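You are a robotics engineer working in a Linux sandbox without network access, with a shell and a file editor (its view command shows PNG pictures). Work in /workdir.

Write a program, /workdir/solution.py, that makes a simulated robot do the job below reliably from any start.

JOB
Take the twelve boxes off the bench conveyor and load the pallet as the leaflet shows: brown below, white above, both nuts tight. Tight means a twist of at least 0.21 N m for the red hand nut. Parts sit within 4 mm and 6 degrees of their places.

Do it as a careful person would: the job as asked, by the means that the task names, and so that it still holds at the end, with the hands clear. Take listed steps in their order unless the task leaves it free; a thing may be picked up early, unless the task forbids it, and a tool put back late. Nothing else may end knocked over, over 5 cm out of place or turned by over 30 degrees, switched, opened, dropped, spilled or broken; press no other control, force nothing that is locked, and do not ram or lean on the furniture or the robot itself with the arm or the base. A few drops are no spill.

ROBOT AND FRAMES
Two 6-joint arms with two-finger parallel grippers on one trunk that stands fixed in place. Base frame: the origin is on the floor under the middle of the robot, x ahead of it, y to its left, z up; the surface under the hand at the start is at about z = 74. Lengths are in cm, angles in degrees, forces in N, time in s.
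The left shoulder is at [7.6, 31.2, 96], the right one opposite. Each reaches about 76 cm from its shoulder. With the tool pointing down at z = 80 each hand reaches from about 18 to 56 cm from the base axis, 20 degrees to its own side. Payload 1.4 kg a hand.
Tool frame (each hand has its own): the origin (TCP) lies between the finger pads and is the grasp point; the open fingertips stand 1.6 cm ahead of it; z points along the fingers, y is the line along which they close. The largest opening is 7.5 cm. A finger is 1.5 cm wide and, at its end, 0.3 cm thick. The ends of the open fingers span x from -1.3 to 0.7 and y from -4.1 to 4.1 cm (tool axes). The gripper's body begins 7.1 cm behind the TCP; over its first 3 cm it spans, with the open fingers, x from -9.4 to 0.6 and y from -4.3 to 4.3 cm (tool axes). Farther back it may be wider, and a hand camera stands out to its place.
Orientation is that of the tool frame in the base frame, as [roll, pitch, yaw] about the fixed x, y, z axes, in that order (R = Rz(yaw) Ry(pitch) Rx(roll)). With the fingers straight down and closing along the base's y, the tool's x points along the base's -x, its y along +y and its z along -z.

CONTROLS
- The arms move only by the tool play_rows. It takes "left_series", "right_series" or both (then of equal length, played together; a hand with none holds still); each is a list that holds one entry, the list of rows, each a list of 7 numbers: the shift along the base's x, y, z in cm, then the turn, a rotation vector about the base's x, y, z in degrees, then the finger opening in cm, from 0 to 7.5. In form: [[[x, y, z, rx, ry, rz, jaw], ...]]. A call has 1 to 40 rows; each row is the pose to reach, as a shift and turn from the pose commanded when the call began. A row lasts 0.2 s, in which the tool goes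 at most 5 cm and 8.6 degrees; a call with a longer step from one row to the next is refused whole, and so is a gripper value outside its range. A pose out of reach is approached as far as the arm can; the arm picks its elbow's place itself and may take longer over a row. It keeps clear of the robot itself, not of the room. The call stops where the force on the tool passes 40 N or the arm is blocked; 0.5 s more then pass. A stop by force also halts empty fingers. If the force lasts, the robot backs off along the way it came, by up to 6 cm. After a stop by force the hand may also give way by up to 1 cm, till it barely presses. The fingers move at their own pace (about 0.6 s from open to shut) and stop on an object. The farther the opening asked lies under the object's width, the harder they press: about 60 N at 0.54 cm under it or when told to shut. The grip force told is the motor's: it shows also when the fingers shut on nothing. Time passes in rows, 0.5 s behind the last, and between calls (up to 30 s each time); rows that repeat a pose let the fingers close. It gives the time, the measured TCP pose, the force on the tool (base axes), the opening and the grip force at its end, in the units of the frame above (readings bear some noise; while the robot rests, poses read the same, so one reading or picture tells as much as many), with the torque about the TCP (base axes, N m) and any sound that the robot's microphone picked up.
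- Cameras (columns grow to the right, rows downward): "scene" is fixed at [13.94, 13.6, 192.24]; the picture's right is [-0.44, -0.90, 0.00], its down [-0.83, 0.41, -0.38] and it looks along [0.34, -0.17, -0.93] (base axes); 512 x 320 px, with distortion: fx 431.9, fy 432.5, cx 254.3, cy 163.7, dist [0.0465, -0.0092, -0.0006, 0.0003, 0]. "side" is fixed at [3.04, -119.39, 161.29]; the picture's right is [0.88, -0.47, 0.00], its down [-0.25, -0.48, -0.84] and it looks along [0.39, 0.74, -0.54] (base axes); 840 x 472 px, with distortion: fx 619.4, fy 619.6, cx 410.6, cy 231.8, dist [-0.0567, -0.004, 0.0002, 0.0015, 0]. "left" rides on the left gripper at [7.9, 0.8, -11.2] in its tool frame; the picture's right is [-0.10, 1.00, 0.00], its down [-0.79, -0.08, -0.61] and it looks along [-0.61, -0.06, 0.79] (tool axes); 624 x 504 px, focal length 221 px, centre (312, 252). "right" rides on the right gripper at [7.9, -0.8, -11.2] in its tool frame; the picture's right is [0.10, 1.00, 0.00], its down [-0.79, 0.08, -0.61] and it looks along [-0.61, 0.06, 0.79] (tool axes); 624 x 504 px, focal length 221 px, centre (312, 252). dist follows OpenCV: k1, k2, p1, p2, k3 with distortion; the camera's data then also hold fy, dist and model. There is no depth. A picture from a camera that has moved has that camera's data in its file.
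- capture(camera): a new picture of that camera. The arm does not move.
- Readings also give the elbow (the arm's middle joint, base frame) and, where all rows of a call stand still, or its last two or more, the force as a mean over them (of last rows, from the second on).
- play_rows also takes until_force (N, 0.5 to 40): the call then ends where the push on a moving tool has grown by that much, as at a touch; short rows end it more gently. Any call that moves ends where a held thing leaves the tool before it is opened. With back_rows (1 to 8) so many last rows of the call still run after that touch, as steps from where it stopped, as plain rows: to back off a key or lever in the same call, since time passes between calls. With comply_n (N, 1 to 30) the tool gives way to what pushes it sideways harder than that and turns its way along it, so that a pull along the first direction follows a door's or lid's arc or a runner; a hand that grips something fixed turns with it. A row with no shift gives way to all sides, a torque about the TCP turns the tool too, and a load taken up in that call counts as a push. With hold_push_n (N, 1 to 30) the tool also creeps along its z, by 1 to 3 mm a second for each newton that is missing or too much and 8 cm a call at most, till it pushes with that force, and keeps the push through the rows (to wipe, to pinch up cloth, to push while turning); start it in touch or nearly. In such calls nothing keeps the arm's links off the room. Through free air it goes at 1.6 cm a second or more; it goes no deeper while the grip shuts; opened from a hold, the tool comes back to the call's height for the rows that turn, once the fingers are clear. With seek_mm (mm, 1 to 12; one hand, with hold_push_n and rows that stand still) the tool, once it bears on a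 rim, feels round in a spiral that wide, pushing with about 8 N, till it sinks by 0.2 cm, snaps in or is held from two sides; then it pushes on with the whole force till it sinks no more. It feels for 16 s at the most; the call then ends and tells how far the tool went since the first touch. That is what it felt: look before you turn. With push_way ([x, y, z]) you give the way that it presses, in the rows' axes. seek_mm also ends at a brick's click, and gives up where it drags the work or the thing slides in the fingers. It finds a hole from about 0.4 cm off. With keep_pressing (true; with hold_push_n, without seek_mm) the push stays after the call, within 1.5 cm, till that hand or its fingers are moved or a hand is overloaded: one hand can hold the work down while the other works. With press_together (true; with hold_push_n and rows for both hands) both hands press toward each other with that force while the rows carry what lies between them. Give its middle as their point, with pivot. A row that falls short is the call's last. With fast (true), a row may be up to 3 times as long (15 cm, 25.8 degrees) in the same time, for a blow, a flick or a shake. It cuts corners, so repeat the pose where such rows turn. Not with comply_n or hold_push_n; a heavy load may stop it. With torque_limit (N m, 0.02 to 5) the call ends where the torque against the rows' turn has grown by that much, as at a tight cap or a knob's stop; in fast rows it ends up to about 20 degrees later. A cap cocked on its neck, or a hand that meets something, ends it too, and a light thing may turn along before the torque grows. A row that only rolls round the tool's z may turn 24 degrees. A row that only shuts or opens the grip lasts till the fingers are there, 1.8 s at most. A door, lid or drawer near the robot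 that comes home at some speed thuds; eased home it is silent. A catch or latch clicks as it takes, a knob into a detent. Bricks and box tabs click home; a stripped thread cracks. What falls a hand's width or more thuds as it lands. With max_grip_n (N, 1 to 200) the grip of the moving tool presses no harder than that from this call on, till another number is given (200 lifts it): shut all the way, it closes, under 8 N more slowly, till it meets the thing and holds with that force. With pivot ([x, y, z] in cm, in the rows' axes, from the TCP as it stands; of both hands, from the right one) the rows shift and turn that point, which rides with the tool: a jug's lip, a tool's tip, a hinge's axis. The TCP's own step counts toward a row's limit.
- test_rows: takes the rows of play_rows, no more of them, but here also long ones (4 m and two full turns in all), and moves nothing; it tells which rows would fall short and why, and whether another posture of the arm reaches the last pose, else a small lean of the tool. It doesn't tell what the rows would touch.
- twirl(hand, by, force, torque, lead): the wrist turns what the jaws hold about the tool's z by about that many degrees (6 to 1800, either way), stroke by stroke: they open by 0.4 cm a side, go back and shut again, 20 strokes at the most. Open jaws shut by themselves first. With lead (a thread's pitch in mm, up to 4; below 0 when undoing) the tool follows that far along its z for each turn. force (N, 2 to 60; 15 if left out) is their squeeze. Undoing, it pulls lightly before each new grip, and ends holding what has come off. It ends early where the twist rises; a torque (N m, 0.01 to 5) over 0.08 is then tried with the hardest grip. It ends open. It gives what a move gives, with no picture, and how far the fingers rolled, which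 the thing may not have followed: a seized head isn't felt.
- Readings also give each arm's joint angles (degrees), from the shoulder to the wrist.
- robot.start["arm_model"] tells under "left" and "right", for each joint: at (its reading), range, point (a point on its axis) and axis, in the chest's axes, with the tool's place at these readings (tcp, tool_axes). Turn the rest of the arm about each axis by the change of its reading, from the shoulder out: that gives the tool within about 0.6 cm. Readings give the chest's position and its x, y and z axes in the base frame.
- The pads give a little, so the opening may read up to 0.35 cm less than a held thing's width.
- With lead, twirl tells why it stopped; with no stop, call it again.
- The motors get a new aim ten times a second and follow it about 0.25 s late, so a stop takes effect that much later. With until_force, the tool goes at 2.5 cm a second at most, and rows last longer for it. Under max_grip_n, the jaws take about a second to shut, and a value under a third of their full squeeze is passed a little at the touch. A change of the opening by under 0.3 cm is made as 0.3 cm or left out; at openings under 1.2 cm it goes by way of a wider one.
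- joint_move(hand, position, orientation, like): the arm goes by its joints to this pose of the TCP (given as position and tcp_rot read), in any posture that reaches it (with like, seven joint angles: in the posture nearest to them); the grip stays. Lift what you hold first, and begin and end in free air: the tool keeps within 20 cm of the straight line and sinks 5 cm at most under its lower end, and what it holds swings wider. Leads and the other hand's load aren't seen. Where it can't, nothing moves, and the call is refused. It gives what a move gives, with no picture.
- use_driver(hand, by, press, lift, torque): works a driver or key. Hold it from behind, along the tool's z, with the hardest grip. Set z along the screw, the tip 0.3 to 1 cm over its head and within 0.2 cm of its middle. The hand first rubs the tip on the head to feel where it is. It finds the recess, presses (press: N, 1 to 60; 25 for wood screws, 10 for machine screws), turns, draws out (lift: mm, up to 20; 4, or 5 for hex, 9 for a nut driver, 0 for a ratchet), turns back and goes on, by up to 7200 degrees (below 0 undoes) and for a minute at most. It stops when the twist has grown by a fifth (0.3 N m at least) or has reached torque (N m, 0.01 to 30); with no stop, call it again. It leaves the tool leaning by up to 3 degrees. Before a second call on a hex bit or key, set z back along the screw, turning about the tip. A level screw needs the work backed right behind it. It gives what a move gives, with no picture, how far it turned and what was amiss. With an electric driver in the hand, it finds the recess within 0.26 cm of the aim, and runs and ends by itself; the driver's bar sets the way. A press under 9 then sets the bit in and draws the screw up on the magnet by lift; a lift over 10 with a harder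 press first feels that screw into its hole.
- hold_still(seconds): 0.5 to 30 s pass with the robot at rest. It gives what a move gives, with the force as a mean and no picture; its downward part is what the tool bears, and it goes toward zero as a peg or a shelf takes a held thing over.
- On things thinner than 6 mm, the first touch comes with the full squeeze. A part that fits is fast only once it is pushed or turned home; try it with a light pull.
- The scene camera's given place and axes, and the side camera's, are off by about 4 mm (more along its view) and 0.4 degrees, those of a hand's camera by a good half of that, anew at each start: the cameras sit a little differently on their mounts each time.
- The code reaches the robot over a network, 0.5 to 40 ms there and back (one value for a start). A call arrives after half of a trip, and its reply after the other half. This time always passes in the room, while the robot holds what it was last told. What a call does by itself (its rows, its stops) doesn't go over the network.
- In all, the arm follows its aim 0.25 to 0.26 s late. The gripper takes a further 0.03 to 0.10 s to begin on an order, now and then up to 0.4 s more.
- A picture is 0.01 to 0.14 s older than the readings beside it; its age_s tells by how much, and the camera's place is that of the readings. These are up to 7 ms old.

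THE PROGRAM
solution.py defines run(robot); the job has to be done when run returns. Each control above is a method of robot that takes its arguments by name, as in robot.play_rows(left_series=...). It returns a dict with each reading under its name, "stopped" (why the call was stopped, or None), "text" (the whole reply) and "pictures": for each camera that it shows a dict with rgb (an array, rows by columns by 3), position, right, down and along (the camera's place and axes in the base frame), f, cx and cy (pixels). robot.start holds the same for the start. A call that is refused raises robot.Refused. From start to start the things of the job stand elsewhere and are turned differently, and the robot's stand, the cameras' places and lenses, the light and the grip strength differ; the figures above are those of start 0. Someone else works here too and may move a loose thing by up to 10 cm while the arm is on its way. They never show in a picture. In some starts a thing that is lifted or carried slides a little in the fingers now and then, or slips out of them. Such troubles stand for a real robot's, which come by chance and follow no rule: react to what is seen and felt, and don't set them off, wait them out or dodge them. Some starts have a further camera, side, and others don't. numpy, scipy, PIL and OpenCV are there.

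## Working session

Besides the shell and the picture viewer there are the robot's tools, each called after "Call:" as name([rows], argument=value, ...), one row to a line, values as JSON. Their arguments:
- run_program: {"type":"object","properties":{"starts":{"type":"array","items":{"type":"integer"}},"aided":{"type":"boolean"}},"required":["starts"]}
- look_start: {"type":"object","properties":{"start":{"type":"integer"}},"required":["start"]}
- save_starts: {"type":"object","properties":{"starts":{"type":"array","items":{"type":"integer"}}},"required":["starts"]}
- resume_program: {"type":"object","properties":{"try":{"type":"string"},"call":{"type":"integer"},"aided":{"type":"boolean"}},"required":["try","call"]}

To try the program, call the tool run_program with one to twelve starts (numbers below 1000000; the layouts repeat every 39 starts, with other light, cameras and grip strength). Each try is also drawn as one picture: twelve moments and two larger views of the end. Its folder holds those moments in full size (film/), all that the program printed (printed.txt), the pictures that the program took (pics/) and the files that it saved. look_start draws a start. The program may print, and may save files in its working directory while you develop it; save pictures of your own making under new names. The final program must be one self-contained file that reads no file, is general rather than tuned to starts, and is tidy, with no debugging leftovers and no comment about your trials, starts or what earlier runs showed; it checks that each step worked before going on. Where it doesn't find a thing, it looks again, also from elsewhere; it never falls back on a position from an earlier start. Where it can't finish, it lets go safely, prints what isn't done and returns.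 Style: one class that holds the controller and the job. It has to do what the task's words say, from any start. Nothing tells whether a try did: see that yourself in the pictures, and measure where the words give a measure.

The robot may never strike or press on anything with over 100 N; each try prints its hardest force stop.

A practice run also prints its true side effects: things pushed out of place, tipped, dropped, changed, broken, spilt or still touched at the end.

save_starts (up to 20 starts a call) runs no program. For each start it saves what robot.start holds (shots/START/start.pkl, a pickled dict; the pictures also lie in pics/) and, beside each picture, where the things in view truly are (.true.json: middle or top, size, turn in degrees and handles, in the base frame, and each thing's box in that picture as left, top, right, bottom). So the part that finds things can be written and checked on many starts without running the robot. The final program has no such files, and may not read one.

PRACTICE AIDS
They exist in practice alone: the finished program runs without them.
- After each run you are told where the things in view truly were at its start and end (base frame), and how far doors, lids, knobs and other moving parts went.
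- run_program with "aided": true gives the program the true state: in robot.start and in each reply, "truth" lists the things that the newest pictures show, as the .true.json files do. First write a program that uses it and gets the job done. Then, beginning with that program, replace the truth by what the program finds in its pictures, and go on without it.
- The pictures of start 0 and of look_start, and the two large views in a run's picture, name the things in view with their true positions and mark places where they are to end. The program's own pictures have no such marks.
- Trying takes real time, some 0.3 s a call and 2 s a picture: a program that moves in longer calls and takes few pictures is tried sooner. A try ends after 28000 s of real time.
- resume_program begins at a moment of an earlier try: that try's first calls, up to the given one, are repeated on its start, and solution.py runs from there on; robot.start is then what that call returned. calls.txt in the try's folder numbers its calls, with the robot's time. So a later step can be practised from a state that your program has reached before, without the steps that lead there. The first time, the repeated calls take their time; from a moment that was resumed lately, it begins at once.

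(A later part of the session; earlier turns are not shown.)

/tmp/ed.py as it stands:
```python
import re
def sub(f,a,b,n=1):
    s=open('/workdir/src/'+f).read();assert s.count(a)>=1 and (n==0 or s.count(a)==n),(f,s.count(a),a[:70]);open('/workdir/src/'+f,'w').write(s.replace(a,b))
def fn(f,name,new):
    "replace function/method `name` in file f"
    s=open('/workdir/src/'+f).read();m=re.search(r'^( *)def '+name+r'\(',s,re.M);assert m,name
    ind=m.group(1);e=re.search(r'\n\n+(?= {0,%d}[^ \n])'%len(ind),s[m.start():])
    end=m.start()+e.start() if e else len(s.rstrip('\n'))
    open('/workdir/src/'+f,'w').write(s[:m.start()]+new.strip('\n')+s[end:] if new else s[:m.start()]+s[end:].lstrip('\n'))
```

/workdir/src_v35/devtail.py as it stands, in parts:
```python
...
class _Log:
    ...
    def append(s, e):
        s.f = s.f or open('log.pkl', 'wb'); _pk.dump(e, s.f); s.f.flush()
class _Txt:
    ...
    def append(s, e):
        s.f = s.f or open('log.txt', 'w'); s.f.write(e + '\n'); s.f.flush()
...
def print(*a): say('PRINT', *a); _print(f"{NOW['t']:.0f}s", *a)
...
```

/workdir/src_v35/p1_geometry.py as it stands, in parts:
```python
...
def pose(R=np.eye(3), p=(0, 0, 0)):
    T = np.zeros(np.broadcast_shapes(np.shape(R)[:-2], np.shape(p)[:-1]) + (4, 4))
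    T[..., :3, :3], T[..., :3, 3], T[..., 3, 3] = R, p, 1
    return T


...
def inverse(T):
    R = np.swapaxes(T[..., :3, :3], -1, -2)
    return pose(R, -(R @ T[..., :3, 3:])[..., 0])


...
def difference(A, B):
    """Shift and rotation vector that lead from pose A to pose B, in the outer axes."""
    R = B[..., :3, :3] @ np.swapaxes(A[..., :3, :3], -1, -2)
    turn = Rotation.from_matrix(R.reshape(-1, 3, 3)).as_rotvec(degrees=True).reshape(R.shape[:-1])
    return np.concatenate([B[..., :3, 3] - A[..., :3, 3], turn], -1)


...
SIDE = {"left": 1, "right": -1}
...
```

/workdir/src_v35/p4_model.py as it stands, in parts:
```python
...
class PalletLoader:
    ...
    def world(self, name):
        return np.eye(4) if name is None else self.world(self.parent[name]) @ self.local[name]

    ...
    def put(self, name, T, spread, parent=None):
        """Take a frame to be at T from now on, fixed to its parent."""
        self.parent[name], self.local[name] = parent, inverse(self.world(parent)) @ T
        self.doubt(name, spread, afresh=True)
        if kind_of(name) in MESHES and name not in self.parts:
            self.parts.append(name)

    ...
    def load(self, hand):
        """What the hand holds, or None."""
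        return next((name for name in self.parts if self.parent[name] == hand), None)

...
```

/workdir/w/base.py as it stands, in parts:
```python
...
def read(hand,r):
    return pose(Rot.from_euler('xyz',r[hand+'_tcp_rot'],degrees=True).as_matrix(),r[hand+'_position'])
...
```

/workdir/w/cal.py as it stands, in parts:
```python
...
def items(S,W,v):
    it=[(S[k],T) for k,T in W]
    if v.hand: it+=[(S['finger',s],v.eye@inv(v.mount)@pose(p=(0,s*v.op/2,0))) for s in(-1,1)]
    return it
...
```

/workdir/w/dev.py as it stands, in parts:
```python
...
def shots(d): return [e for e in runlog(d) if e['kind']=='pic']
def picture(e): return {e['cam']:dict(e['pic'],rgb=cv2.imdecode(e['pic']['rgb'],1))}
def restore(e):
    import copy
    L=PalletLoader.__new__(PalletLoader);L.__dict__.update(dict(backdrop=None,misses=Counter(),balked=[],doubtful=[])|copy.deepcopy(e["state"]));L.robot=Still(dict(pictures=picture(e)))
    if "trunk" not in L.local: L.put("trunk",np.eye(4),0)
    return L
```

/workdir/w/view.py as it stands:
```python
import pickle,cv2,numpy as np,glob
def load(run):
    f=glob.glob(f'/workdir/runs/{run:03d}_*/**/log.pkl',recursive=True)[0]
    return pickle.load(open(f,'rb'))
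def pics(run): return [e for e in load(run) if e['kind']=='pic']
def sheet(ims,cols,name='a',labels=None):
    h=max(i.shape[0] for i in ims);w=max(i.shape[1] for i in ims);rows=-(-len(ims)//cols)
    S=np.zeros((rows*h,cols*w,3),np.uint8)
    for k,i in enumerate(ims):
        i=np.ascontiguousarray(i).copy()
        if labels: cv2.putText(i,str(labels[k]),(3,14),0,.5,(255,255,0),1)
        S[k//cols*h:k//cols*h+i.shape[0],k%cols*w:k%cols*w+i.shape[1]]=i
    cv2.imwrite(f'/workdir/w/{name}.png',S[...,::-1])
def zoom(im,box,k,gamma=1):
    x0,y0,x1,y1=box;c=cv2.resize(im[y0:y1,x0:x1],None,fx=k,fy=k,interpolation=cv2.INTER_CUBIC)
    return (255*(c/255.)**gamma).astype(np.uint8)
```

```bash
cd /workdir/w; cat rq.py t64.py; cat ../src/p4_model.py
```

```text
# rq.py RUN:n ... replay pictures of several runs
from dev import *
S.say=lambda *a:0
ims=[];lab=[]
for a in sys.argv[1:]:
    d,n=a.split(':');e=[e for e in shots(d) if e['n']<=int(n)][-1]
    L=restore(e);v=L.snap(e['cam']);r=L.track(v);print(a,e['cam'],fits(v)[:230]);ims.append(overlay(v,1));lab.append(a)
sheet(ims,3 if len(ims)>4 else 2,labels=lab)
# end offsets of boxes from their places, in a pallet frame fitted to pallet middle + brown boxes + posts
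from dev import *
for d in sys.argv[1:]:
    tr=shots(d)[-1]['truth'];g=lambda k:[t for t in tr if k in t['name']];z=lambda t:t['centre'][0]+1j*t['centre'][1]
    p=g('pallet')[0];r=np.exp(1j*np.radians(p['yaw']));P=np.array(POCKETS)@[1,1j];Q=np.array(SOCKETS)@[1,1j]
    near=lambda t,A:A[np.abs((z(t)-z(p))/r-A).argmin()]
    s=sum((z(t)-z(p))*np.conj(near(t,A))*w for k,A,w in(('brown',P,1),('post',Q,3)) for t in g(k));r=s/abs(s)
    o=lambda k,A:np.array([abs((z(t)-z(p))/r-near(t,A)) for t in g(k)])*10
    print(d,'brown',o('brown',P).max().round(1),'white',np.sort(o('white',P)).round(1),'plate',o('plate',np.zeros(1)).round(1),'posts',o('post',Q).round(1),[t.get('tilt') for t in g('post')])
# ------------------------------------------------------------------------------------- controller

BOXES = [f"{colour} box {k}" for colour in ("brown", "white") for k in range(1, 7)]
POSTS, NUTS = [f"post {k}" for k in range(1, 5)], ["nut 1", "nut 2"]
MOVABLE = ["pallet", "plate", "lid"] + NUTS + BOXES + POSTS
# Standard deviations of a pose: shift along, and turn about, the axes of what it rests on.
FOUND = (0.6, 0.6, 0.01, 0.02, 0.02, 4)
SET_DOWN = (0.3, 0.3, 0.1, 1.5, 1.5, 3)
JOSTLED = (0.1, 0.1, 0, 0, 0, 0.4)
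IN_GRIP = (0.25, 0.06, 0.25, 0.6, 2.5, 0.6)
SLID = (0.4, 0.06, 0.4, 2.5, 5, 0.5)
STRAYED = (0.8, 0.8, 0.3, 4, 4, 7)
HAULED = (1.2, 1.2, 0, 0, 0, 6)
JOINT_ERRORS = {"offset": (0.5, 0.7, 0.7, 3.5, 3, 3), "sag": (0, 0.5, 0.5, 2, 2, 0), "play": 0}

POOR, FAIR, CLEAR, GOOD = 0.22, 0.35, 0.48, 0.58    # grades of how well a part fits a picture
# Shifts by which a part can be off and still fit fairly, as when a box's tape passes for its edge.
NEAR_MISSES = [(0, 0), (-1, 0), (1, 0), (0, -1.1), (0, 1.1), (0, -2.5), (0, 2.5)]
HOVER = 3.6    # how far above a grip the hand stops to look
CREEP = 0.08    # how far a part strays outward as the soft arm sets it down
DETOUR = 12    # the cost of an extra move, in the units of strain
PINCH = 0.8    # the fingers' ends hold a part about this far ahead of the TCP
TILTS = np.arange(-56, 41, 8)    # of the tool about its closing line; below 0 the camera is underneath
PITCHES = np.array([0, -7, 7, -14, 14, -20, 20, -26, 26, -32, 32])    # of the tool along its closing line
# The most pitch that a part allows, and how much higher and wider the fingers must stand for each radian of it.
PITCHING = {"brown": (32, 0, 3.7), "white": (32, 0, 3.7), "post": (20, 1, 2), "nut": (20, 1.7, 1),
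            "plate": (32, 1.6, 2.5), "lid": (32, 1.6, 2.5)}
FULL_GRIP = 200
GRIP_FORCE = {"brown": 30, "white": 30, "post": 40, "nut": 40, "plate": FULL_GRIP, "lid": FULL_GRIP, "pallet": 40}
SNUG, TIGHT = 0.17, 0.42    # twist of a nut that meets the lid, and of one that is done: twice what is asked
WRIST_STIFFNESS = 0.145    # N m for each degree that the hand turns less than told
EASY_REACH = 56    # a pallet whose sockets lie farther ahead is drawn up for loading
TRIM_LIMIT = np.array([5, 5, 5, 15, 15, 8])    # how far each soft joint may be aimed past its goal
# Where each hand's camera looks, as seen from the post rack: the first two to calibrate, all to search.
LOOKOUTS = {"right": [(12, -6, 3), (10, -22, 3), (4, -40, 0), (26, -42, 0), (0, 0, 3)],
            "left": [(10, 10, 6), (8, 22, 8), (26, 28, 8), (14, 44, 3)]}
CUBE_TURNS = pose(Rotation.create_group("O").as_matrix().round())


def kind_of(name):
    return name.split()[0]


def cheapest(moves):
    return min(moves, key=lambda move: move.cost)


def backed(tools, distance):
    """Tool poses drawn upward without a step along the closing line."""
    up = (0, 0, 1) - tools[..., :3, 1] * tools[..., 2, 1, None]
    return pose(p=distance * up / norm(up, axis=-1, keepdims=True)) @ tools


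def pitched(tools, angle):
    """Tool poses leant along the closing line, about the fingertips."""
    tips = tools @ shift(z=FINGER[0][0])
    turn = angle * np.cross(tools[..., :3, 1], (0, 0, 1))
    return moved(tips, np.concatenate([0 * turn, turn], -1)) @ shift(z=-FINGER[0][0])


def symmetries(kind):
    """The turns after which a part fills the same place."""
    turns = spin(z=np.arange(0, 360, {"post": 90, "nut": 15}.get(kind, 180)))
    if kind in ("post", "nut"):
        return np.vstack([turns, shift(z=SIZE[kind][2]) @ spin(x=180) @ turns])
    return turns


class PalletLoader:
    """The model of the bench, the control of the arms, and the job."""

    def __init__(self, robot):
        self.robot = robot
        self.random = np.random.default_rng(0)
        self.parts = []                     # things whose place is known
        self.parent, self.local = {}, {}    # every frame's pose in its parent frame
        self.error = {}                     # joint errors: constant, from gravity, and from play
        self.slot, self.covariance = {}, np.zeros((0, 0))
        self.joints, self.reading, self.opening = {}, {}, {}
        self.stowed = []                    # parts that have been loaded and checked
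        self.home = None                    # where the pallet was found
        self.taken_from = None              # where the last part was picked up
        self.backdrop = None                # the first scene picture, blank where loose parts stood
        self.balked = []                    # tool poses at which something went wrong
        self.doubtful = []                  # parts that may no longer be where the model has them
        self.misses = Counter()             # how often each part was not recognized where it was expected
        self.put("trunk", np.eye(4), (2, 2, 0.4, 0.6, 0.6, 1))    # the model takes the bench to be level
        for hand in SIDE:
            self.put(hand + " base", np.eye(4), (4, 4, 2, 0.25, 0.9, 0.25), "trunk")
            self.parent[hand] = hand + " base"
            for source, spread in JOINT_ERRORS.items():
                self.error[hand, source] = np.zeros(6)
                self.doubt((hand, source), spread)
            # Whatever the errors, in mid-workspace the fingertips lie close to where they are read.
            self.joints[hand] = np.array([0, 45, 70, 65, 0, 0])
            self.local[hand] = forward(hand, self.joints[hand])
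            rows = solve(twist_basis(self.world(hand)), self.leverage(hand) - self.leverage("trunk"))[:3]
            linked = rows @ self.covariance
            self.covariance -= linked.T @ solve(linked @ rows.T + 0.17 ** 2 * np.eye(3), linked)
        self.take_reply(robot.start, SIDE)
        self.command, self.jaw = dict(self.reading), dict.fromkeys(SIDE, FULL_OPENING)
        self.trim = {hand: np.zeros(6) for hand in SIDE}

    # ---- the model: frames with uncertain poses

    def world(self, name):
        return np.eye(4) if name is None else self.world(self.parent[name]) @ self.local[name]

    def middle(self, name):
        return (self.world(name) @ shift(z=SIZE[kind_of(name)][2] / 2))[:3, 3]

    def put(self, name, T, spread, parent=None):
        """Take a frame to be at T from now on, fixed to its parent."""
        self.parent[name], self.local[name] = parent, inverse(self.world(parent)) @ T
        self.doubt(name, spread, afresh=True)
        if kind_of(name) in MESHES and name not in self.parts:
            self.parts.append(name)

    def forget(self, name):
        """Take a part to be missing; its last pose is kept as a hint for the search."""
        self.put(name, self.world(name), STRAYED)
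        self.parts.remove(name)

    def doubt(self, name, spread, afresh=False):
        """Add to the uncertainty of a frame or of a set of joint errors."""
        if name not in self.slot:
            self.slot[name] = slice(len(self.covariance), len(self.covariance) + 6)
            self.covariance = np.pad(self.covariance, (0, 6))
        slot = self.slot[name]
        if afresh:
            self.covariance[slot] = self.covariance[:, slot] = 0
        axes = np.kron(np.eye(2), self.local.get(name, np.eye(4))[:3, :3])
        self.covariance[slot, slot] += axes.T * np.square(spread) @ axes

    def leverage(self, name):
        """Motion of a frame about the origin per unit of each of the filter's unknowns."""
        if name is None:
            return np.zeros((6, len(self.covariance)))
        result, T = self.leverage(self.parent[name]), self.world(name)
        if name in SIDE:
            by_joint = twist_basis(pose(p=T[:3, 3])) @ jacobian(name, self.joints[name])
            result[:, self.slot[name, "offset"]] = result[:, self.slot[name, "play"]] = by_joint
            result[:, self.slot[name, "sag"]] = by_joint * gravity_load(name, self.joints[name])
        else:
            result[:, self.slot[name]] = twist_basis(T)
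        return result

    def correct(self, change):
        for name, slot in self.slot.items():
            if name in self.error:
                self.error[name] = self.error[name] + change[slot]
            else:
                self.local[name] = self.local[name] @ moved(np.eye(4), change[slot])
        for hand in SIDE:
            self.local[hand] = forward(hand, self.posture(hand))

    def joint_error(self, hand, joints):
        sag = self.error[hand, "sag"] * gravity_load(hand, joints)
        return self.error[hand, "offset"] + self.error[hand, "play"] + sag

    def posture(self, hand):
        """The true joint angles."""
        return self.joints[hand] + self.joint_error(hand, self.joints[hand])

    def take_reply(self, reply, hands_moved):
        for hand, side in SIDE.items():
            turn = Rotation.from_euler("xyz", reply[hand + "_tcp_rot"], degrees=True)
            self.reading[hand] = pose(turn.as_matrix(), reply[hand + "_position"])
            self.joints[hand] = backward(hand, self.reading[hand])
            if np.isnan(self.joints[hand]).any():
                a = reply[hand + "_joint angles"]
                self.joints[hand] = np.array([-side * a[0], a[1], a[3], a[4], side * (a[5] - 90), -side * a[6]])
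            self.opening[hand] = reply[hand + "_opening"]
            if hand in hands_moved:
                slot = self.slot[hand, "play"]
                self.error[hand, "play"] = 0.8 * self.error[hand, "play"]
                self.covariance[slot] *= 0.8
                self.covariance[:, slot] *= 0.8
                self.doubt((hand, "play"), (0.09, 0.05, 0.05, 0.15, 0.15, 0.15))
            self.local[hand] = forward(hand, self.posture(hand))

    def rides_on(self, name, frame):
        return name is not None and (name == frame or self.rides_on(self.parent[name], frame))

    def load(self, hand):
        """What the hand holds, or None."""
        return next((name for name in self.parts if self.parent[name] == hand), None)

    def solids(self, without=(), extra=()):
        """Blocks to keep clear of, as clearance takes them; extra is a list of (kind, pose)."""
        things = [(kind_of(name), self.world(name)) for name in self.parts
                  if not any(self.rides_on(name, other) for other in without)]
        blocks = []
        for kind, T in things + [("trunk", self.world("trunk"))] + list(extra):
            into = inverse(T).astype(np.float32)
            for x, y, a, b, low, high in SOLIDS[kind]:
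                middle, size = np.float32([[x, y, (low + high) / 2], [a, b, high - low]])[..., None]
                blocks.append((into[:3, :3], into[:3, 3:] - middle, size / 2))
        return blocks

    def ground(self, places, without=()):
        """Height of the uppermost broad surface at each place (x, y)."""
        height = np.full(len(places), BENCH_TOP - 1)
        for name in self.parts:
            T, ignored = self.world(name), any(self.rides_on(name, other) for other in (*without, *SIDE))
            if kind_of(name) not in ("leaflet", "nut", "post") and T[2, 2] > 0.98 and not ignored:
                _, _, a, b, _, top = SOLIDS[kind_of(name)][0]
                local = (places - T[:2, 3]) @ T[:2, :2]
                over = (np.abs(local) < (a / 2, b / 2)).all(1) | (name == "bench")
                height = np.maximum(height, over * (T[2, 3] + top + local @ T[2, :2]))
        return height

    # ---- seeing

    def snap(self, camera):
        """A new picture, undistorted, with a mask of where the robot is not in the way."""
        picture = self.robot.capture(camera=camera)["pictures"][camera]
        focal = np.array([picture["f"], picture.get("fy", picture["f"])])
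        centre = np.array([picture["cx"], picture["cy"]]) - 0.5
        rgb = np.asarray(picture["rgb"], np.uint8)
        if np.any(picture.get("dist", 0)):
            matrix = np.vstack([np.c_[np.diag(focal), centre], (0, 0, 1)])
            rgb = cv2.undistort(rgb, matrix, np.array(picture["dist"], float))
        frame = camera + " camera"
        if frame not in self.local:
            u, _, v = np.linalg.svd(np.c_[picture["right"], picture["down"], picture["along"]])
            spread, parent = ((0.2, 0.3), camera) if camera in SIDE else ((0.5, 0.4), "trunk")
            self.put(frame, pose(u @ v, picture["position"]), np.repeat(spread, 3), parent)
        if camera in SIDE:
            rgb = rgb[:int(centre[1] + 0.36 * focal[1]) // 2 * 2]    # below this is the gripper's body
        view = Record(frame=frame, eye=self.world(frame), far=camera not in SIDE,
                      rgb=neutralized(rgb), focal=focal, centre=centre)
        view.clear = self.robot_mask(view) == 0
        drawing = self.draw(view)
        ids = drawing.ids[::2, ::2] * view.clear
        if ids.any():    # the exposure varies: make the picture as bright as the model
            view.rgb *= np.median(drawing.colours.sum(1)[ids[ids > 0]] / (view.rgb[ids > 0].sum(1) + 1))
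        return view

    def robot_mask(self, view):
        mask = np.zeros(view.rgb.shape[:2], np.uint8)
        for hand in SIDE:
            T, half = self.world(hand), self.opening[hand] / 2
            if self.parent[view.frame] == hand:
                hulls = [[(x, side * y, z) for z, back, t in FINGER for x in (back, 0.78) for y in (half, half + t)]
                         for side in (-1, 1)]
                hulls = [hull[k:k + 8] for hull in hulls for k in range(0, len(hull) - 4, 4)]
                for hull in hulls + [rectangle(-4.3, 0, 10.2, 2 * half + 4.8, -5.9)]:
                    pixels = project(view, carry(T, np.array(hull))).astype(np.int32)
                    cv2.fillConvexPoly(mask, cv2.convexHull(pixels), 1)
            else:
                middles, radii = self.arm_spheres(hand, self.posture(hand), self.opening[hand])
                depths = carry(inverse(view.eye), middles)[:, 2]
< truncated lines 271-278 >
...e MESHES
        shadowed = {name: 0 if name in POSTS else 0.5 for name in map(self.load, SIDE)}    # by the gripper
        return render(view, [(meshes[kind_of(name)], self.world(name), shadowed.get(name, 1)) for name in self.parts])

    def align(self, view):
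        """Where a camera's direction is very uncertain, get it roughly right from the picture as a whole."""
        basis = twist_basis(self.world(view.frame))
        rows = solve(basis, self.leverage(view.frame))
        spread = rows @ self.covariance @ rows.T
        if np.trace(spread[3:, 3:]) > 2 ** 2:
            drawing = self.draw(view)
            edges = edge_points(view, drawing)
            if len(edges.uv) > 100:
                motion = -align_pictures(view, paint(view, drawing, 200), edges, edges.owner >= 0, view.eye,
                                         np.linalg.cholesky(spread), self.random)
                matrix = basis.T @ edges.slope.T @ edges.slope @ basis / (len(edges.uv) * 1.5 ** 2)
                gain = self.covariance @ rows.T @ solve(np.eye(6) + matrix @ spread, matrix)
                self.correct(gain @ motion)
                self.covariance = self.covariance - gain @ rows @ self.covariance

    def track(self, view):
        """Correct the model by a picture. Tells how well each part in view fits, and how many edges speak for it."""
        self.align(view)
        prior, change = self.covariance, np.zeros(len(self.covariance))
        for reach in (12, 5, 3):
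            drawing = self.draw(view)
            edges, drawn = edge_points(view, drawing), paint(view, drawing, 10 + 4 * reach)
            count = np.bincount(edges.owner, minlength=len(self.parts))
            step, covariance, fits, support = -change, prior, {}, Counter()
            view.fit = {}  # DEV
            if count.sum() == 0:
                break
            match_edges(view, drawn, edges, reach)
            for number in sorted(np.flatnonzero(count >= 6), key=lambda k: (self.parts[k] == "conveyor", -count[k])):
                name, own, surfaces = self.parts[number], edges.owner == number, drawing.owner == number
                if name in ("bench", "leaflet"):
                    continue
                basis = twist_basis(self.world(name))
                rows = solve(basis, self.leverage(name) - self.leverage(view.frame))
                looseness = np.repeat((0.15, 0.4) if name == "conveyor" else (0.025, 0.12), 3)
                expected, spread = rows @ step, rows @ covariance @ rows.T + np.diag(looseness ** 2)
                matrix, evidence, agreement = fit_motion(edges.slope[own] @ basis, edges.shifts[own],
                                                         edges.merit[own], expected, spread, reach, self.random)
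                telling = ((edges.contrast[own] / 12) ** 2).clip(0.3 * (edges.beyond[own] != number), 1)
                outline = np.average(agreement, weights=telling)
                if reach > 3 or name == "conveyor":
                    outline *= 1.5
                elif not view.far:
                    outline = weakest_agreement(agreement, edges.normal[own] * telling[:, None] ** 0.5)
                colour = np.average([1, *drawing.likeness[surfaces]], weights=[8, *drawing.area[surfaces]])
                view.fit[name] = (count[number], outline, colour, edges.uv[own], agreement)  # DEV
                support[name] = (agreement - 0.5).sum() * (name != "conveyor")    # its model is rough
                fit = outline * (colour > 0.35 or name in ("rack", "pallet") or self.parent[name] is not None)
                if not 0 < fit < FAIR or count[number] >= 25 or agreement.mean() < 0.1:
                    fits[name] = fit
                if fit > FAIR:
                    gain = covariance @ rows.T @ np.linalg.inv(np.eye(6) + matrix @ spread)
                    step = step + gain @ (evidence - matrix @ expected)
                    covariance = covariance - gain @ matrix @ rows @ covariance
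            self.correct(step)
            change += step
        self.covariance = (covariance + covariance.T) / 2
        weight = dict(zip(self.parts, count.clip(0, 300)))
        load = [name for name in fits if self.rides_on(name, "pallet")]
        around = [name for name in fits if self.parent[name] not in SIDE]
        overall, together = (np.average([GOOD, *map(fits.get, names)], weights=[1, *map(weight.get, names)])
                             for names in (around, load))
        # Little shows of a loaded pallet, so it is judged together with its load.
        return Record(fits=fits | {"pallet": together} if load else fits, support=support, overall=overall)

    def scattered(self, name, region, attitudes=np.eye(4)[None], count=30000):
        """Random poses in which a part would rest in a region, given as (pose, length, width)."""
        frame, length, width = region
        x, y, yaw = self.random.uniform(-0.5, 0.5, (3, count)) * np.c_[[length, width, 360]]
        size = np.array(SIZE.get(kind_of(name), (0, 0, 0)))
        middles = pose(p=carry(frame, vector(x, y, 0))) @ spin(z=yaw) @ self.random.choice(attitudes, count)
        supports = carry(middles, self.random.uniform(-0.4, 0.4, (count, 1, 3)) * size)[:, 0]
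        without = [name] if name in self.local else MOVABLE    # at first no part lies on another
        middles[:, 2, 3] = self.ground(supports[:, :2], without) + np.abs(middles[:, 2, :3]) @ size / 2
        return middles @ shift(z=-size[2] / 2)

    def search_maps(self, view, name, paint_name):
        """What resemblance needs of a picture. Like parts, and what has not changed, hardly count."""
        colour = np.array(PAINTS[paint_name])
        others = [other for other in self.parts if not self.rides_on(other, name) and other not in self.doubtful]
        view.eye = self.world(view.frame)
        drawing = render(view, [(MESHES[kind_of(other)], self.world(other), 1) for other in others])
        twins = [number for number, other in enumerate(others) if kind_of(other) == kind_of(name)]
        fresh = view.clear & ~np.isin(drawing.owner, twins)[drawing.ids[::2, ::2]]
        lit, shaded = (likeness(view.rgb, k * colour, GLARE.get(paint_name, 0)) for k in (1, SHADE))
        if view.far:
            lit *= (view.rgb.sum(2) / colour.sum()).clip(0, 1) ** (2 * (paint_name == "white"))
            if self.backdrop is not None:
                same = norm(cv2.GaussianBlur(view.rgb - self.backdrop, (0, 0), 1.2), axis=2) < 22
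                fresh &= cv2.erode(same.astype(np.uint8), np.ones((9, 9))) == 0
        near, slopes = drawing.near[::2, ::2], gradients(view.rgb, 0.8) * view.clear[..., None]
        return Record(colours=np.where(fresh[..., None], np.dstack([lit, shaded]), 0.2).astype(np.float32),
                      screen=np.where(view.clear, near / (1 + 0.8 * near), 3).astype(np.float32),
                      slopes=[np.ascontiguousarray(layers) for layers in np.dsplit(slopes, 2)])

    def candidates(self, views, name, poses, spread):
        """The few poses that fit a part best to some pictures, found by varying the given ones."""
        faces, size = body(kind_of(name)), np.array(SIZE.get(kind_of(name), (0, 0, 0)))
        middle, core = np.vstack([faces[0][0], faces[1][0]]).mean(0), size.min() / 2 - 0.8
        all_maps = [self.search_maps(view, name, faces[0][1]) for view in views]
        solids, promise = self.solids([name, *self.doubtful]), self.random.uniform(0.4, 1, len(poses))
        for view, maps in zip(views, all_maps):
            lively = cv2.GaussianBlur(norm(np.dstack(maps.slopes), axis=2), (0, 0), 8) ** 0.3
            likely = np.where(view.clear, cv2.blur(maps.colours.max(2), (5, 5)) * lively, 0.15) + 0.02
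            promise *= sample(likely, project(view, carry(poses, middle[None])))[:, 0] ** (1 / len(views))
        poses, faces = poses[np.argsort(-promise)[:6000]], faces[:2] if name in NUTS else faces
        for stride in (2, 1.4, 1, 0.5) * (3 if spread == STRAYED else 1) + (0.25, 0):
            centred = poses @ pose(p=middle)
            scores = np.prod([resemblance(view, faces, poses, maps) for view, maps in zip(views, all_maps)], 0)
            scores = scores ** (1 / len(views)) * (clearance(centred[:, None, :3, 3], core, solids) > 0)
            if spread == STRAYED:    # it must rest on something
                scores *= np.exp(-clearance(carry(poses, hull_points(kind_of(name), 4)), 0, solids) ** 2 / 4)
            # Keep the best of each neighbourhood, so that one spot does not crowd out the others.
            order, marks = np.argsort(-scores), np.c_[centred[:, :3, 3], np.abs(poses[:, :3, :3]) @ size / 2]
            best = order[np.sort(np.unique(marks[order] // 1.5, axis=0, return_index=True)[1])[:20]]
            steps = stride * np.array(spread) * self.random.normal(size=(50, len(best), 6))
            poses = np.vstack([poses[best], *(moved(centred[best], steps) @ pose(p=-middle))])
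        self.scores = scores[best[:3]]  # DEV
        apart = norm(marks[best, None] - marks[best], axis=2) > 1
        worthy = scores[best] > max(0.22, 0.75 * scores.max())
        return [poses[k] for k in range(len(best)) if worthy[k] and apart[k, :k].all()][:4]

    def remembered(self):
        return [part.copy() for part in (self.parts, self.parent, self.local, self.error, self.slot, self.covariance)]

    def recall(self, memory):
        self.parts, self.parent, self.local, self.error, self.slot, self.covariance = [part.copy() for part in memory]

    def judge(self, views, name):
        """Correct the model by some pictures. Tells how well a part fits those that show it, and their support."""
        fits, support = [], 0
        for view in views:
            verdict = self.track(view)
            if view.far and len(views) == 1:    # from afar a nut or a post shows too few edges to judge by
                verdict.fits = dict.fromkeys(NUTS + POSTS, GOOD) | verdict.fits
            if name in verdict.fits:
                fits.append(min(verdict.fits.get(part, 0) for part in [name] + POSTS * (name == "rack")))
            support += verdict.support[name] if self.parent[name] in SIDE else sum(verdict.support.values())
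        return Record(fit=np.mean(fits or 0), fits=fits, support=support, memory=self.remembered())

    def enter(self, name, T, spread):
        """Put a part where it is thought to be. With the rack come its posts and the furniture."""
        stays = name in self.parts and (self.parent[name] in SIDE or norm(difference(self.world(name), T)[:3]) < 1)
        self.put(name, T, spread, self.parent[name] if stays else None)
        if name in BOXES + POSTS and self.parent[name] not in SIDE:
            self.doubt(name, (0, 0, 0.08, 1, 1, 0))    # it may sit on a rail, or lean in a socket
        if name == "rack":
            for fixture, place in FURNITURE.items():
                self.put(fixture, T @ shift(*place), (0.2, 0.2, 0.01, 0.02, 0.02, 0.2), name)
            for post, slot in zip(POSTS, RACK_SLOTS):
                self.put(post, T @ shift(*slot, 0.45), (0.04, 0.04, 0.04, 0.5, 0.5, 2), name)

    def best_fit(self, views, name, trials, margin=0):
        """Enter a part where it fits some pictures best: as it is, or else by one of the trials (pose, spread)."""
        before = self.remembered()
        best = self.judge(views, name) if name in self.parts else Record(fit=0, fits=[], support=-np.inf)
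        best.support, best.memory = best.support + margin, before
        for trial in trials:
            self.recall(before)
            self.enter(name, *trial)
            outcome = self.judge(views, name)
            self.tried = getattr(self, 'tried', [])[-30:] + [(self.world(name), outcome.fits, outcome.support)]  # DEV
            if outcome.fit > FAIR and outcome.support > best.support:
                best = outcome
                if best.fit >= GOOD and views[-1].far:
                    break
        self.recall(best.memory)
        return best

    def trace_pallet(self, view):
        """Where the pallet may have slid to, going by the looks of it together with its load."""
        before, T = self.remembered(), self.world("pallet")
        self.put("pallet", T, FOUND)
        drawing = self.draw(view)
        edges = edge_points(view, drawing)
        loaded = np.array([self.rides_on(name, "pallet") for name in self.parts])[edges.owner]
        self.recall(before)
        if loaded.sum() < 20:
            return T
        drawn, root = paint(view, drawing, 200), np.diag((4, 4, 0, 0, 0, 8))
        return T @ moved(np.eye(4), align_pictures(view, drawn, edges, loaded, T, root, self.random))

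    def discover(self, view, names):
        """Search a picture for parts that have not been seen yet, and enter those that it shows."""
        before = self.remembered()
        for name in names:
            if name == "rack":
                region = shift(40), 70, 140
            else:
                region = (self.world("conveyor"), *BELT_SIZE) if name in BOXES else (self.world("bench"), *BENCH_SIZE)
            poses = self.candidates([view], name, self.scattered(name, region), FOUND)
            self.best_fit([view], name, [(T @ spin(z=180 * (T[0, 0] < 0)), FOUND) for T in poses])
        found = {name: self.world(name) for name in names if name in self.parts}
        self.recall(before)    # the picture is to count only once
        for name, T in found.items():
            height = self.ground(T[None, :2, 3], MOVABLE)[0]
            self.enter(name, shift(*T[:2, 3], height) @ spin(z=heading(T[:3, 0])), FOUND)
        self.track(view)

    def search(self, views, name, last):
        """Search pictures for a part that may have been shifted from its last pose, or lie on a side, or lean."""
        falls, guess = 3 if name in BOXES + POSTS else 1, self.world(name)
        nearby, bench = (pose(p=guess[:3, 3]), 24, 24), (self.world("bench"), *BENCH_SIZE)
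        lying = spin(x=[0, 90, 0], y=[0, 0, 90])[:falls]
        leaning = (spin(*self.random.normal(0, 7 * falls, (2, 300, 1))) @ lying).reshape(-1, 4, 4)
        trials = [(last, FOUND)] + ([(self.trace_pallet(views[0]), FOUND)] if name == "pallet" else [])
        rounds = [(nearby, lying, FOUND), (bench, lying, FOUND)] + [(nearby, leaning, STRAYED)] * (name != "pallet")
        for region, attitudes, spread in rounds:
            for T in self.candidates(views, name, self.scattered(name, region, attitudes), spread):
                T = nearest(T @ symmetries(kind_of(name)), last)
                if all(norm(difference(T, other) / STRAYED) > 1 for other, _ in trials):
                    trials.append((T, spread))
                    if name in BOXES and T[2, 2] < 0.7:    # only tape and label tell its top from its bottom
                        trials.append((T @ shift(z=BOX[2]) @ spin(x=180), spread))
            say('    round', name, len(trials), self.scores)  # DEV
        return self.best_fit(views, name, trials, margin=3 * len(views))
```

```bash
cd /workdir/w; cat > t75.py <<'E'
# arm errors over time, and truth vs model of some parts
from dev import *
d=sys.argv[1];hand=sys.argv[2];N=int(sys.argv[3])
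for e in shots(d):
    if e['n']>N: break
    st=e['state']
    if e['cam']=='scene' : continue
    print(e['n'],e['cam'][0],'off',st['error'][hand,'offset'].round(1),'sag',st['error'][hand,'sag'][1:5].round(1),'play',st['error'][hand,'play'][3:].round(1),'base',difference(np.eye(4),st['local'][hand+' base']).round(1),'q',st['joints'][hand].round(0))
E
python t75.py 035_start60 right 110
```

```text
8 l off [0. 0. 0. 0. 0. 0.] sag [0. 0. 0. 0.] play [0. 0. 0.] base [0. 0. 0. 0. 0. 0.] q [-92. -15. 100.  75.  -0.  -0.]
10 l off [0. 0. 0. 0. 0. 0.] sag [0. 0. 0. 0.] play [0. 0. 0.] base [0. 0. 0. 0. 0. 0.] q [-92. -15. 100.  75.  -0.  -0.]
14 r off [0. 0. 0. 0. 0. 0.] sag [0. 0. 0. 0.] play [0. 0. 0.] base [0. 0. 0. 0. 0. 0.] q [  6.  39.  68.  67.  13. -63.]
16 r off [ 0.1 -0.  -0.   2.5 -0.9 -0.5] sag [ 0.  -0.  -0.3  0.1] play [0.1 0.  0. ] base [ 0.8  0.2 -0.2 -0.   0.1  0. ] q [-12.  39.  69.  62.  -3.  28.]
21 r off [ 0.3  0.  -0.1  1.1 -1.5 -0.6] sag [ 0.  -0.  -0.2  0.1] play [0. 0. 0.] base [ 2.2  0.3 -0.  -0.   0.1  0.1] q [-10.  27. 109.  35.   2.  81.]
43 r off [ 0.2  0.  -0.1  1.9 -2.5 -0.2] sag [ 0.  -0.  -0.2  0.1] play [0. 0. 0.] base [ 2.5 -0.7  0.1 -0.   0.1  0.1] q [ 44.  56.  46.  67.  13. -47.]
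52 r off [ 1.2  0.4 -0.6  2.6 -1.8  1. ] sag [-0.2  0.1 -0.2  0.1] play [ 0.  0. -0.] base [ 0.6 -1.1  0.  -0.1  0.3  0.2] q [ 42.  60.  35.  71.  13. -48.]
56 r off [ 1.1  0.4 -1.   3.  -1.7  0.8] sag [-0.2  0.2 -0.2  0.1] play [ 0. -0. -0.] base [ 0.5 -1.  -0.2 -0.1  0.3  0.2] q [ 41.  60.  37.  70.  13. -49.]
58 r off [ 1.1  0.4 -1.   3.1 -1.7  0.8] sag [-0.2  0.2 -0.2  0.1] play [ 0.  0. -0.] base [ 0.5 -1.  -0.2 -0.1  0.3  0.2] q [ 17.  60.  46.  62.  15. -69.]
63 r off [ 0.6  1.1 -1.   2.5 -1.1  0.2] sag [-0.5  0.2 -0.4  0.2] play [-0.   0.1 -0. ] base [ 1.  -0.7  0.4 -0.1 -0.2  0.1] q [ 18.  63.  41.  65.  14. -69.]
69 r off [ 0.5  1.2 -1.1  2.4 -1.   0.2] sag [-0.6  0.2 -0.4  0.2] play [-0.   0.1  0. ] base [ 0.9 -0.6  0.6 -0.1 -0.2  0.1] q [ 18.  60.  39.  67.  14. -69.]
71 r off [ 0.5  1.2 -1.1  2.6 -1.   0.1] sag [-0.6  0.2 -0.4  0.2] play [-0.1  0.1  0. ] base [ 0.9 -0.6  0.5 -0.1 -0.2  0.1] q [-1. 51. 78. 35. 41. 92.]
77 r off [ 0.5  1.  -1.5  1.9 -2.2  0.4] sag [-0.6  0.2 -0.3 -0.1] play [-0.  0.  0.] base [ 1.9 -0.7  0.5 -0.1 -0.1  0.1] q [-1. 49. 83. 32. 41. 92.]
79 r off [ 0.5  1.  -1.6  1.9 -2.2  0.7] sag [-0.5  0.3 -0.4 -0.1] play [-0.1 -0.1  0. ] base [ 1.9 -0.8  0.3 -0.1 -0.   0.1] q [-0. 55. 70. 51. 40. 92.]
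84 r off [ 0.4  1.  -1.6  1.7 -2.1  0.7] sag [-0.5  0.3 -1.8 -0.1] play [-0.1 -0.   0. ] base [ 1.8 -0.8  0.3 -0.2  0.   0.1] q [-0. 57. 70. 49. 40. 92.]
89 r off [ 0.5  1.  -1.7  1.6 -2.1  0.8] sag [-0.5  0.3 -1.9 -0.1] play [-0.1 -0.   0. ] base [ 1.7 -0.9  0.3 -0.2  0.1  0.1] q [-0. 57. 70. 50. 40. 93.]
100 r off [ 0.5  1.1 -1.8  1.5 -2.2  1.1] sag [-0.5  0.4 -1.7 -0.1] play [-0. -0.  0.] base [ 1.7 -1.   0.3 -0.2  0.   0.1] q [-1. 47. 76. 50. 42. 92.]
102 r off [ 0.5  1.3 -1.8  1.4 -2.2  1.1] sag [-0.5  0.4 -1.6 -0.1] play [ 0. -0. -0.] base [ 1.7 -1.   0.3 -0.2  0.   0.1] q [-1. 66. 51. 67. 45. 89.]
106 r off [ 0.5  0.8 -1.2  1.3 -2.   1.2] sag [-0.4  0.2 -3.2  0. ] play [-0.1  0.   0.1] base [ 1.7 -1.1  0.1 -0.3  0.1  0.1] q [-1. 65. 55. 65. 44. 90.]
108 r off [ 0.5  0.8 -1.3  1.2 -2.   1.3] sag [-0.4  0.2 -3.6  0. ] play [-0.2 -0.   0.1] base [ 1.7 -1.1  0.1 -0.3  0.2  0.1] q [-1. 57. 71. 49. 41. 93.]
```

```bash
cd /workdir/w; cat > t76.py <<'E'
# error put into the camera mount at its first picture
from dev import *
import os
for d in sorted(os.path.basename(p) for a in sys.argv[1:] for p in glob.glob(f'/workdir/runs/{a}*')):
    out=[]
    f=open(f'/workdir/runs/{d}/log.pkl','rb');seen=set()
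    while len(seen)<2:
        e=pickle.load(f)
        if e['kind']=='pic' and e['cam'] in SIDE and e['cam'] not in seen:
            seen.add(e['cam']);e['state'].setdefault('backdrop',None);L=restore(e);h=e['cam']
            out.append(f"{h[0]} {'known' if h+' camera' in L.local else ''} {difference(L.reading[h],L.world(h)).round(1)}")
    txt=open(f'/workdir/runs/{d}/log.txt').read()
    print(d,*out,'realign',txt.count('REALIGN 0 '),'troubles',txt.count('Trouble'))
E
python t76.py 035 028
```

```text
028_start41 l  [-0.2  0.1  0.4  0.2 -0.1  0.1] r  [-0.1  0.5  0.2  0.3 -0.1  0.3] realign 5 troubles 2
028_start42 l  [-0.  -0.3  0.5 -0.1 -0.3 -0. ] r  [ 0.2  0.   0.6  0.1 -0.3 -0.1] realign 1 troubles 1
028_start46 l  [ 0.7 -0.9  0.   0.6  0.4 -0.1] r  [-0.3 -1.6 -0.3  0.5  0.5 -0.1] realign 2 troubles 1
028_start50 l  [ 0.8 -0.3 -0.1  0.3  0.5 -0.3] r  [ 1.   0.4 -0.2  0.3  0.2 -0.2] realign 3 troubles 2
028_start53 l  [ 0.6 -0.5  0.2  0.4  0.3 -0.2] r  [ 0.4 -0.7 -0.1  0.3  0.4 -0.1] realign 3 troubles 1
028_start56 l  [ 0.5 -0.4 -0.   0.3  0.3 -0.1] r  [ 0.2 -0.7  0.   0.5  0.1  0.1] realign 4 troubles 2
028_start58 l  [ 0.7 -0.4 -0.1  0.3  0.5  0.1] r  [ 0.6 -0.6 -0.3  0.3  0.4  0.2] realign 3 troubles 2
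028_start68 l  [ 0.6 -0.1  0.1  0.1  0.5 -0.1] r  [ 0.3 -0.6 -0.   0.2  0.4 -0.1] realign 2 troubles 2
028_start77 l  [-1.5 -0.1  0.3  0.  -0.8 -0. ] r  [-2.5  0.1  0.2  0.3 -0.4  0.1] realign 12 troubles 5
028_start90 l  [ 0.2  0.1  0.3  0.1  0.2 -0. ] r  [-0.5  0.4  0.2  0.4  0.1 -0.1] realign 3 troubles 3
035_start114 l  [ 0.1 -0.9  0.3  0.4 -0.2 -0.4] r  [ 0.2 -1.5  0.2  0.4 -0.3 -0.3] realign 6 troubles 2
035_start45 l  [ 0.2 -0.1 -0.1  0.1  0.1  0.3] r  [ 0.6 -0.1 -0.   0.2 -0.1  0.4] realign 2 troubles 0
035_start52 l  [ 0.4 -0.2  0.  -0.   0.1 -0.1] r  [ 0.2 -0.3 -0.2  0.1  0.1 -0. ] realign 3 troubles 0
035_start54 l  [ 0.5 -0.2  0.3  0.3  0.3 -0. ] r  [ 0.7 -0.4  0.2  0.2  0.1  0. ] realign 7 troubles 1
035_start55 l  [-0.6 -0.8  0.1  0.5 -0.5 -0.1] r  [-1.1 -1.1 -0.1  0.3 -0.3 -0.3] realign 3 troubles 0
035_start57 l  [ 1.  -0.1 -0.   0.2  0.6 -0.1] r  [ 1.3 -0.2  0.1  0.2  0.2  0.1] realign 2 troubles 3
035_start59 l  [ 0.8 -0.   0.3  0.4  0.7  0. ] r  [1.7 0.1 0.5 0.3 0.2 0.4] realign 3 troubles 2
035_start60 l  [-0.9  0.6  0.1  0.2 -0.4  0.7] r  [-0.9  1.2  0.   0.5 -0.4  0.8] realign 24 troubles 12
035_start64 l  [ 0.5 -0.6  0.1  0.2  0.4 -0. ] r  [ 0.8 -0.6 -0.1  0.1  0.3 -0.3] realign 5 troubles 2
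035_start66 l  [ 0.1  0.3  0.  -0.2  0.1  0.1] r  [-0.4  1.2 -0.1  0.3  0.1  0.3] realign 4 troubles 3
035_start69 l  [-1.5 -0.5  0.3  0.2 -0.7 -0. ] r  [-1.1 -0.5  0.1  0.2 -0.2  0.1] realign 30 troubles 14
035_start75 l  [ 0.6 -0.2  0.4  0.1  0.3 -0.2] r  [ 0.4 -0.8  0.5 -0.   0.1 -0.1] realign 2 troubles 2
```

```bash
cd /workdir/w; python - <<'E'
from ed import *
sub('p4_model.py','''            self.put(frame, pose(u @ v, picture["position"]), np.repeat(spread, 3), parent)
''','''            mount = inverse(self.reading.get(camera, np.eye(4))) @ pose(u @ v, picture["position"])
            self.put(frame, self.world(parent) @ mount, np.repeat(spread, 3), parent)
''')
E
cat > t77.py <<'E'
from dev import *
for d in sys.argv[1:]:
    M={'left':[],'right':[]}
    for e in shots(d):
        if e['cam'] in SIDE:
            p=e['pic'];u,_,v=np.linalg.svd(np.c_[p['right'],p['down'],p['along']])
            M[e['cam']].append(inverse(e['state']['reading'][e['cam']])@pose(u@v,p['position']));last=e
    for h,m in M.items():
        m=np.array(m);D=difference(m[0],m);D0=D-np.median(D,0)
        print(d,h,len(m),'first off median',-np.median(D,0),'rms',D0.std(0),'max',np.abs(D0).max(0),'end est',difference(m[0],last['state']['local'][h+' camera']))
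E
python t77.py 035_start60 035_start69 035_start45
```

```text
035_start60 left 2 first off median [ 0.    0.   -0.    0.02  0.03 -0.  ] rms [0.   0.   0.   0.02 0.03 0.  ] max [0.   0.   0.   0.02 0.03 0.  ] end est [-0.75  0.44  0.3   0.69 -0.12  0.32]
035_start60 right 121 first off median [-0.02  0.15  0.01  0.03  0.14  0.04] rms [0.03 0.07 0.02 0.05 0.06 0.03] max [0.08 0.21 0.05 0.13 0.16 0.06] end est [ 0.24 -1.05 -0.3   0.17  0.09 -1.65]
035_start69 left 55 first off median [-0.01  0.    0.02  0.    0.02  0.02] rms [0.02 0.02 0.02 0.05 0.05 0.03] max [0.06 0.05 0.04 0.12 0.1  0.07] end est [ 0.11  0.53 -0.32  0.4  -0.05  0.62]
035_start69 right 112 first off median [ 0.03 -0.03  0.01 -0.05  0.07 -0.01] rms [0.05 0.09 0.02 0.05 0.04 0.03] max [0.12 0.21 0.07 0.11 0.11 0.11] end est [-0.06  0.    0.4   0.17 -0.1  -0.01]
035_start45 left 55 first off median [-0.03  0.02  0.01  0.04  0.03 -0.05] rms [0.03 0.02 0.02 0.05 0.03 0.03] max [0.08 0.04 0.05 0.11 0.09 0.06] end est [ 0.04 -0.17 -0.27 -0.1   0.11  0.07]
035_start45 right 63 first off median [-0.1   0.06  0.04  0.05 -0.04  0.07] rms [0.06 0.09 0.02 0.05 0.04 0.04] max [0.14 0.22 0.05 0.13 0.1  0.11] end est [ 0.09 -0.03 -0.1  -0.09  0.11  0.22]
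```

```bash
cd /workdir/w; cat > t78.py <<'E'
from dev import *
for d in sys.argv[1:]:
    M={'left':[],'right':[]}
    for e in shots(d):
        if e['cam'] in SIDE:
            p=e['pic'];u,_,v=np.linalg.svd(np.c_[p['right'],p['down'],p['along']])
            M[e['cam']].append((e['state']['reading'][e['cam']],pose(u@v,p['position'])))
    for h,m in M.items():
        m=np.array(m);T,C=m[:,0],m[:,1]
        A=np.concatenate([T[:,:3,:3],np.tile(np.eye(3),(len(T),1,1))],2).reshape(-1,6);b=(C[:,:3,3]-T[:,:3,3]).ravel()
        x=np.linalg.lstsq(A,b,rcond=None)[0]
        r=difference(T@inverse(T[0])@C[0],C)[:,3:].ravel();y=np.linalg.lstsq(A,r,rcond=None)[0]
        print(d,h,len(m),x,'res',(A@x-b).reshape(-1,3).std(0).round(3),y,(A@y-r).reshape(-1,3).std(0))
E
python t78.py 035_start69 035_start45 035_start52
```

```text
035_start69 left 55 [  7.96   0.78 -11.2    0.01  -0.03  -0.01] res [0.01 0.02 0.01] [-0.01 -0.03  0.02 -0.03  0.05  0.03] [0.03 0.03 0.04]
035_start69 right 112 [  7.95  -0.78 -11.2   -0.1   -0.04   0.01] res [0.02 0.02 0.02] [ 0.06 -0.09 -0.   -0.02  0.05 -0.  ] [0.03 0.03 0.03]
035_start45 left 55 [  7.95   0.78 -11.2    0.     0.03  -0.01] res [0.02 0.01 0.02] [-0.06 -0.01 -0.04 -0.03 -0.02 -0.09] [0.02 0.03 0.03]
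035_start45 right 63 [  7.95  -0.78 -11.19   0.11  -0.01   0.02] res [0.02 0.02 0.02] [-0.08  0.04 -0.13 -0.03 -0.02 -0.08] [0.03 0.03 0.04]
035_start52 left 42 [  7.95   0.78 -11.19  -0.02  -0.01  -0.01] res [0.02 0.01 0.02] [-0.02 -0.05 -0.11  0.05 -0.03 -0.1 ] [0.03 0.03 0.03]
035_start52 right 98 [  7.95  -0.78 -11.19  -0.05   0.1    0.01] res [0.02 0.02 0.02] [ 0.05  0.06 -0.07  0.05 -0.04 -0.06] [0.03 0.03 0.03]
```

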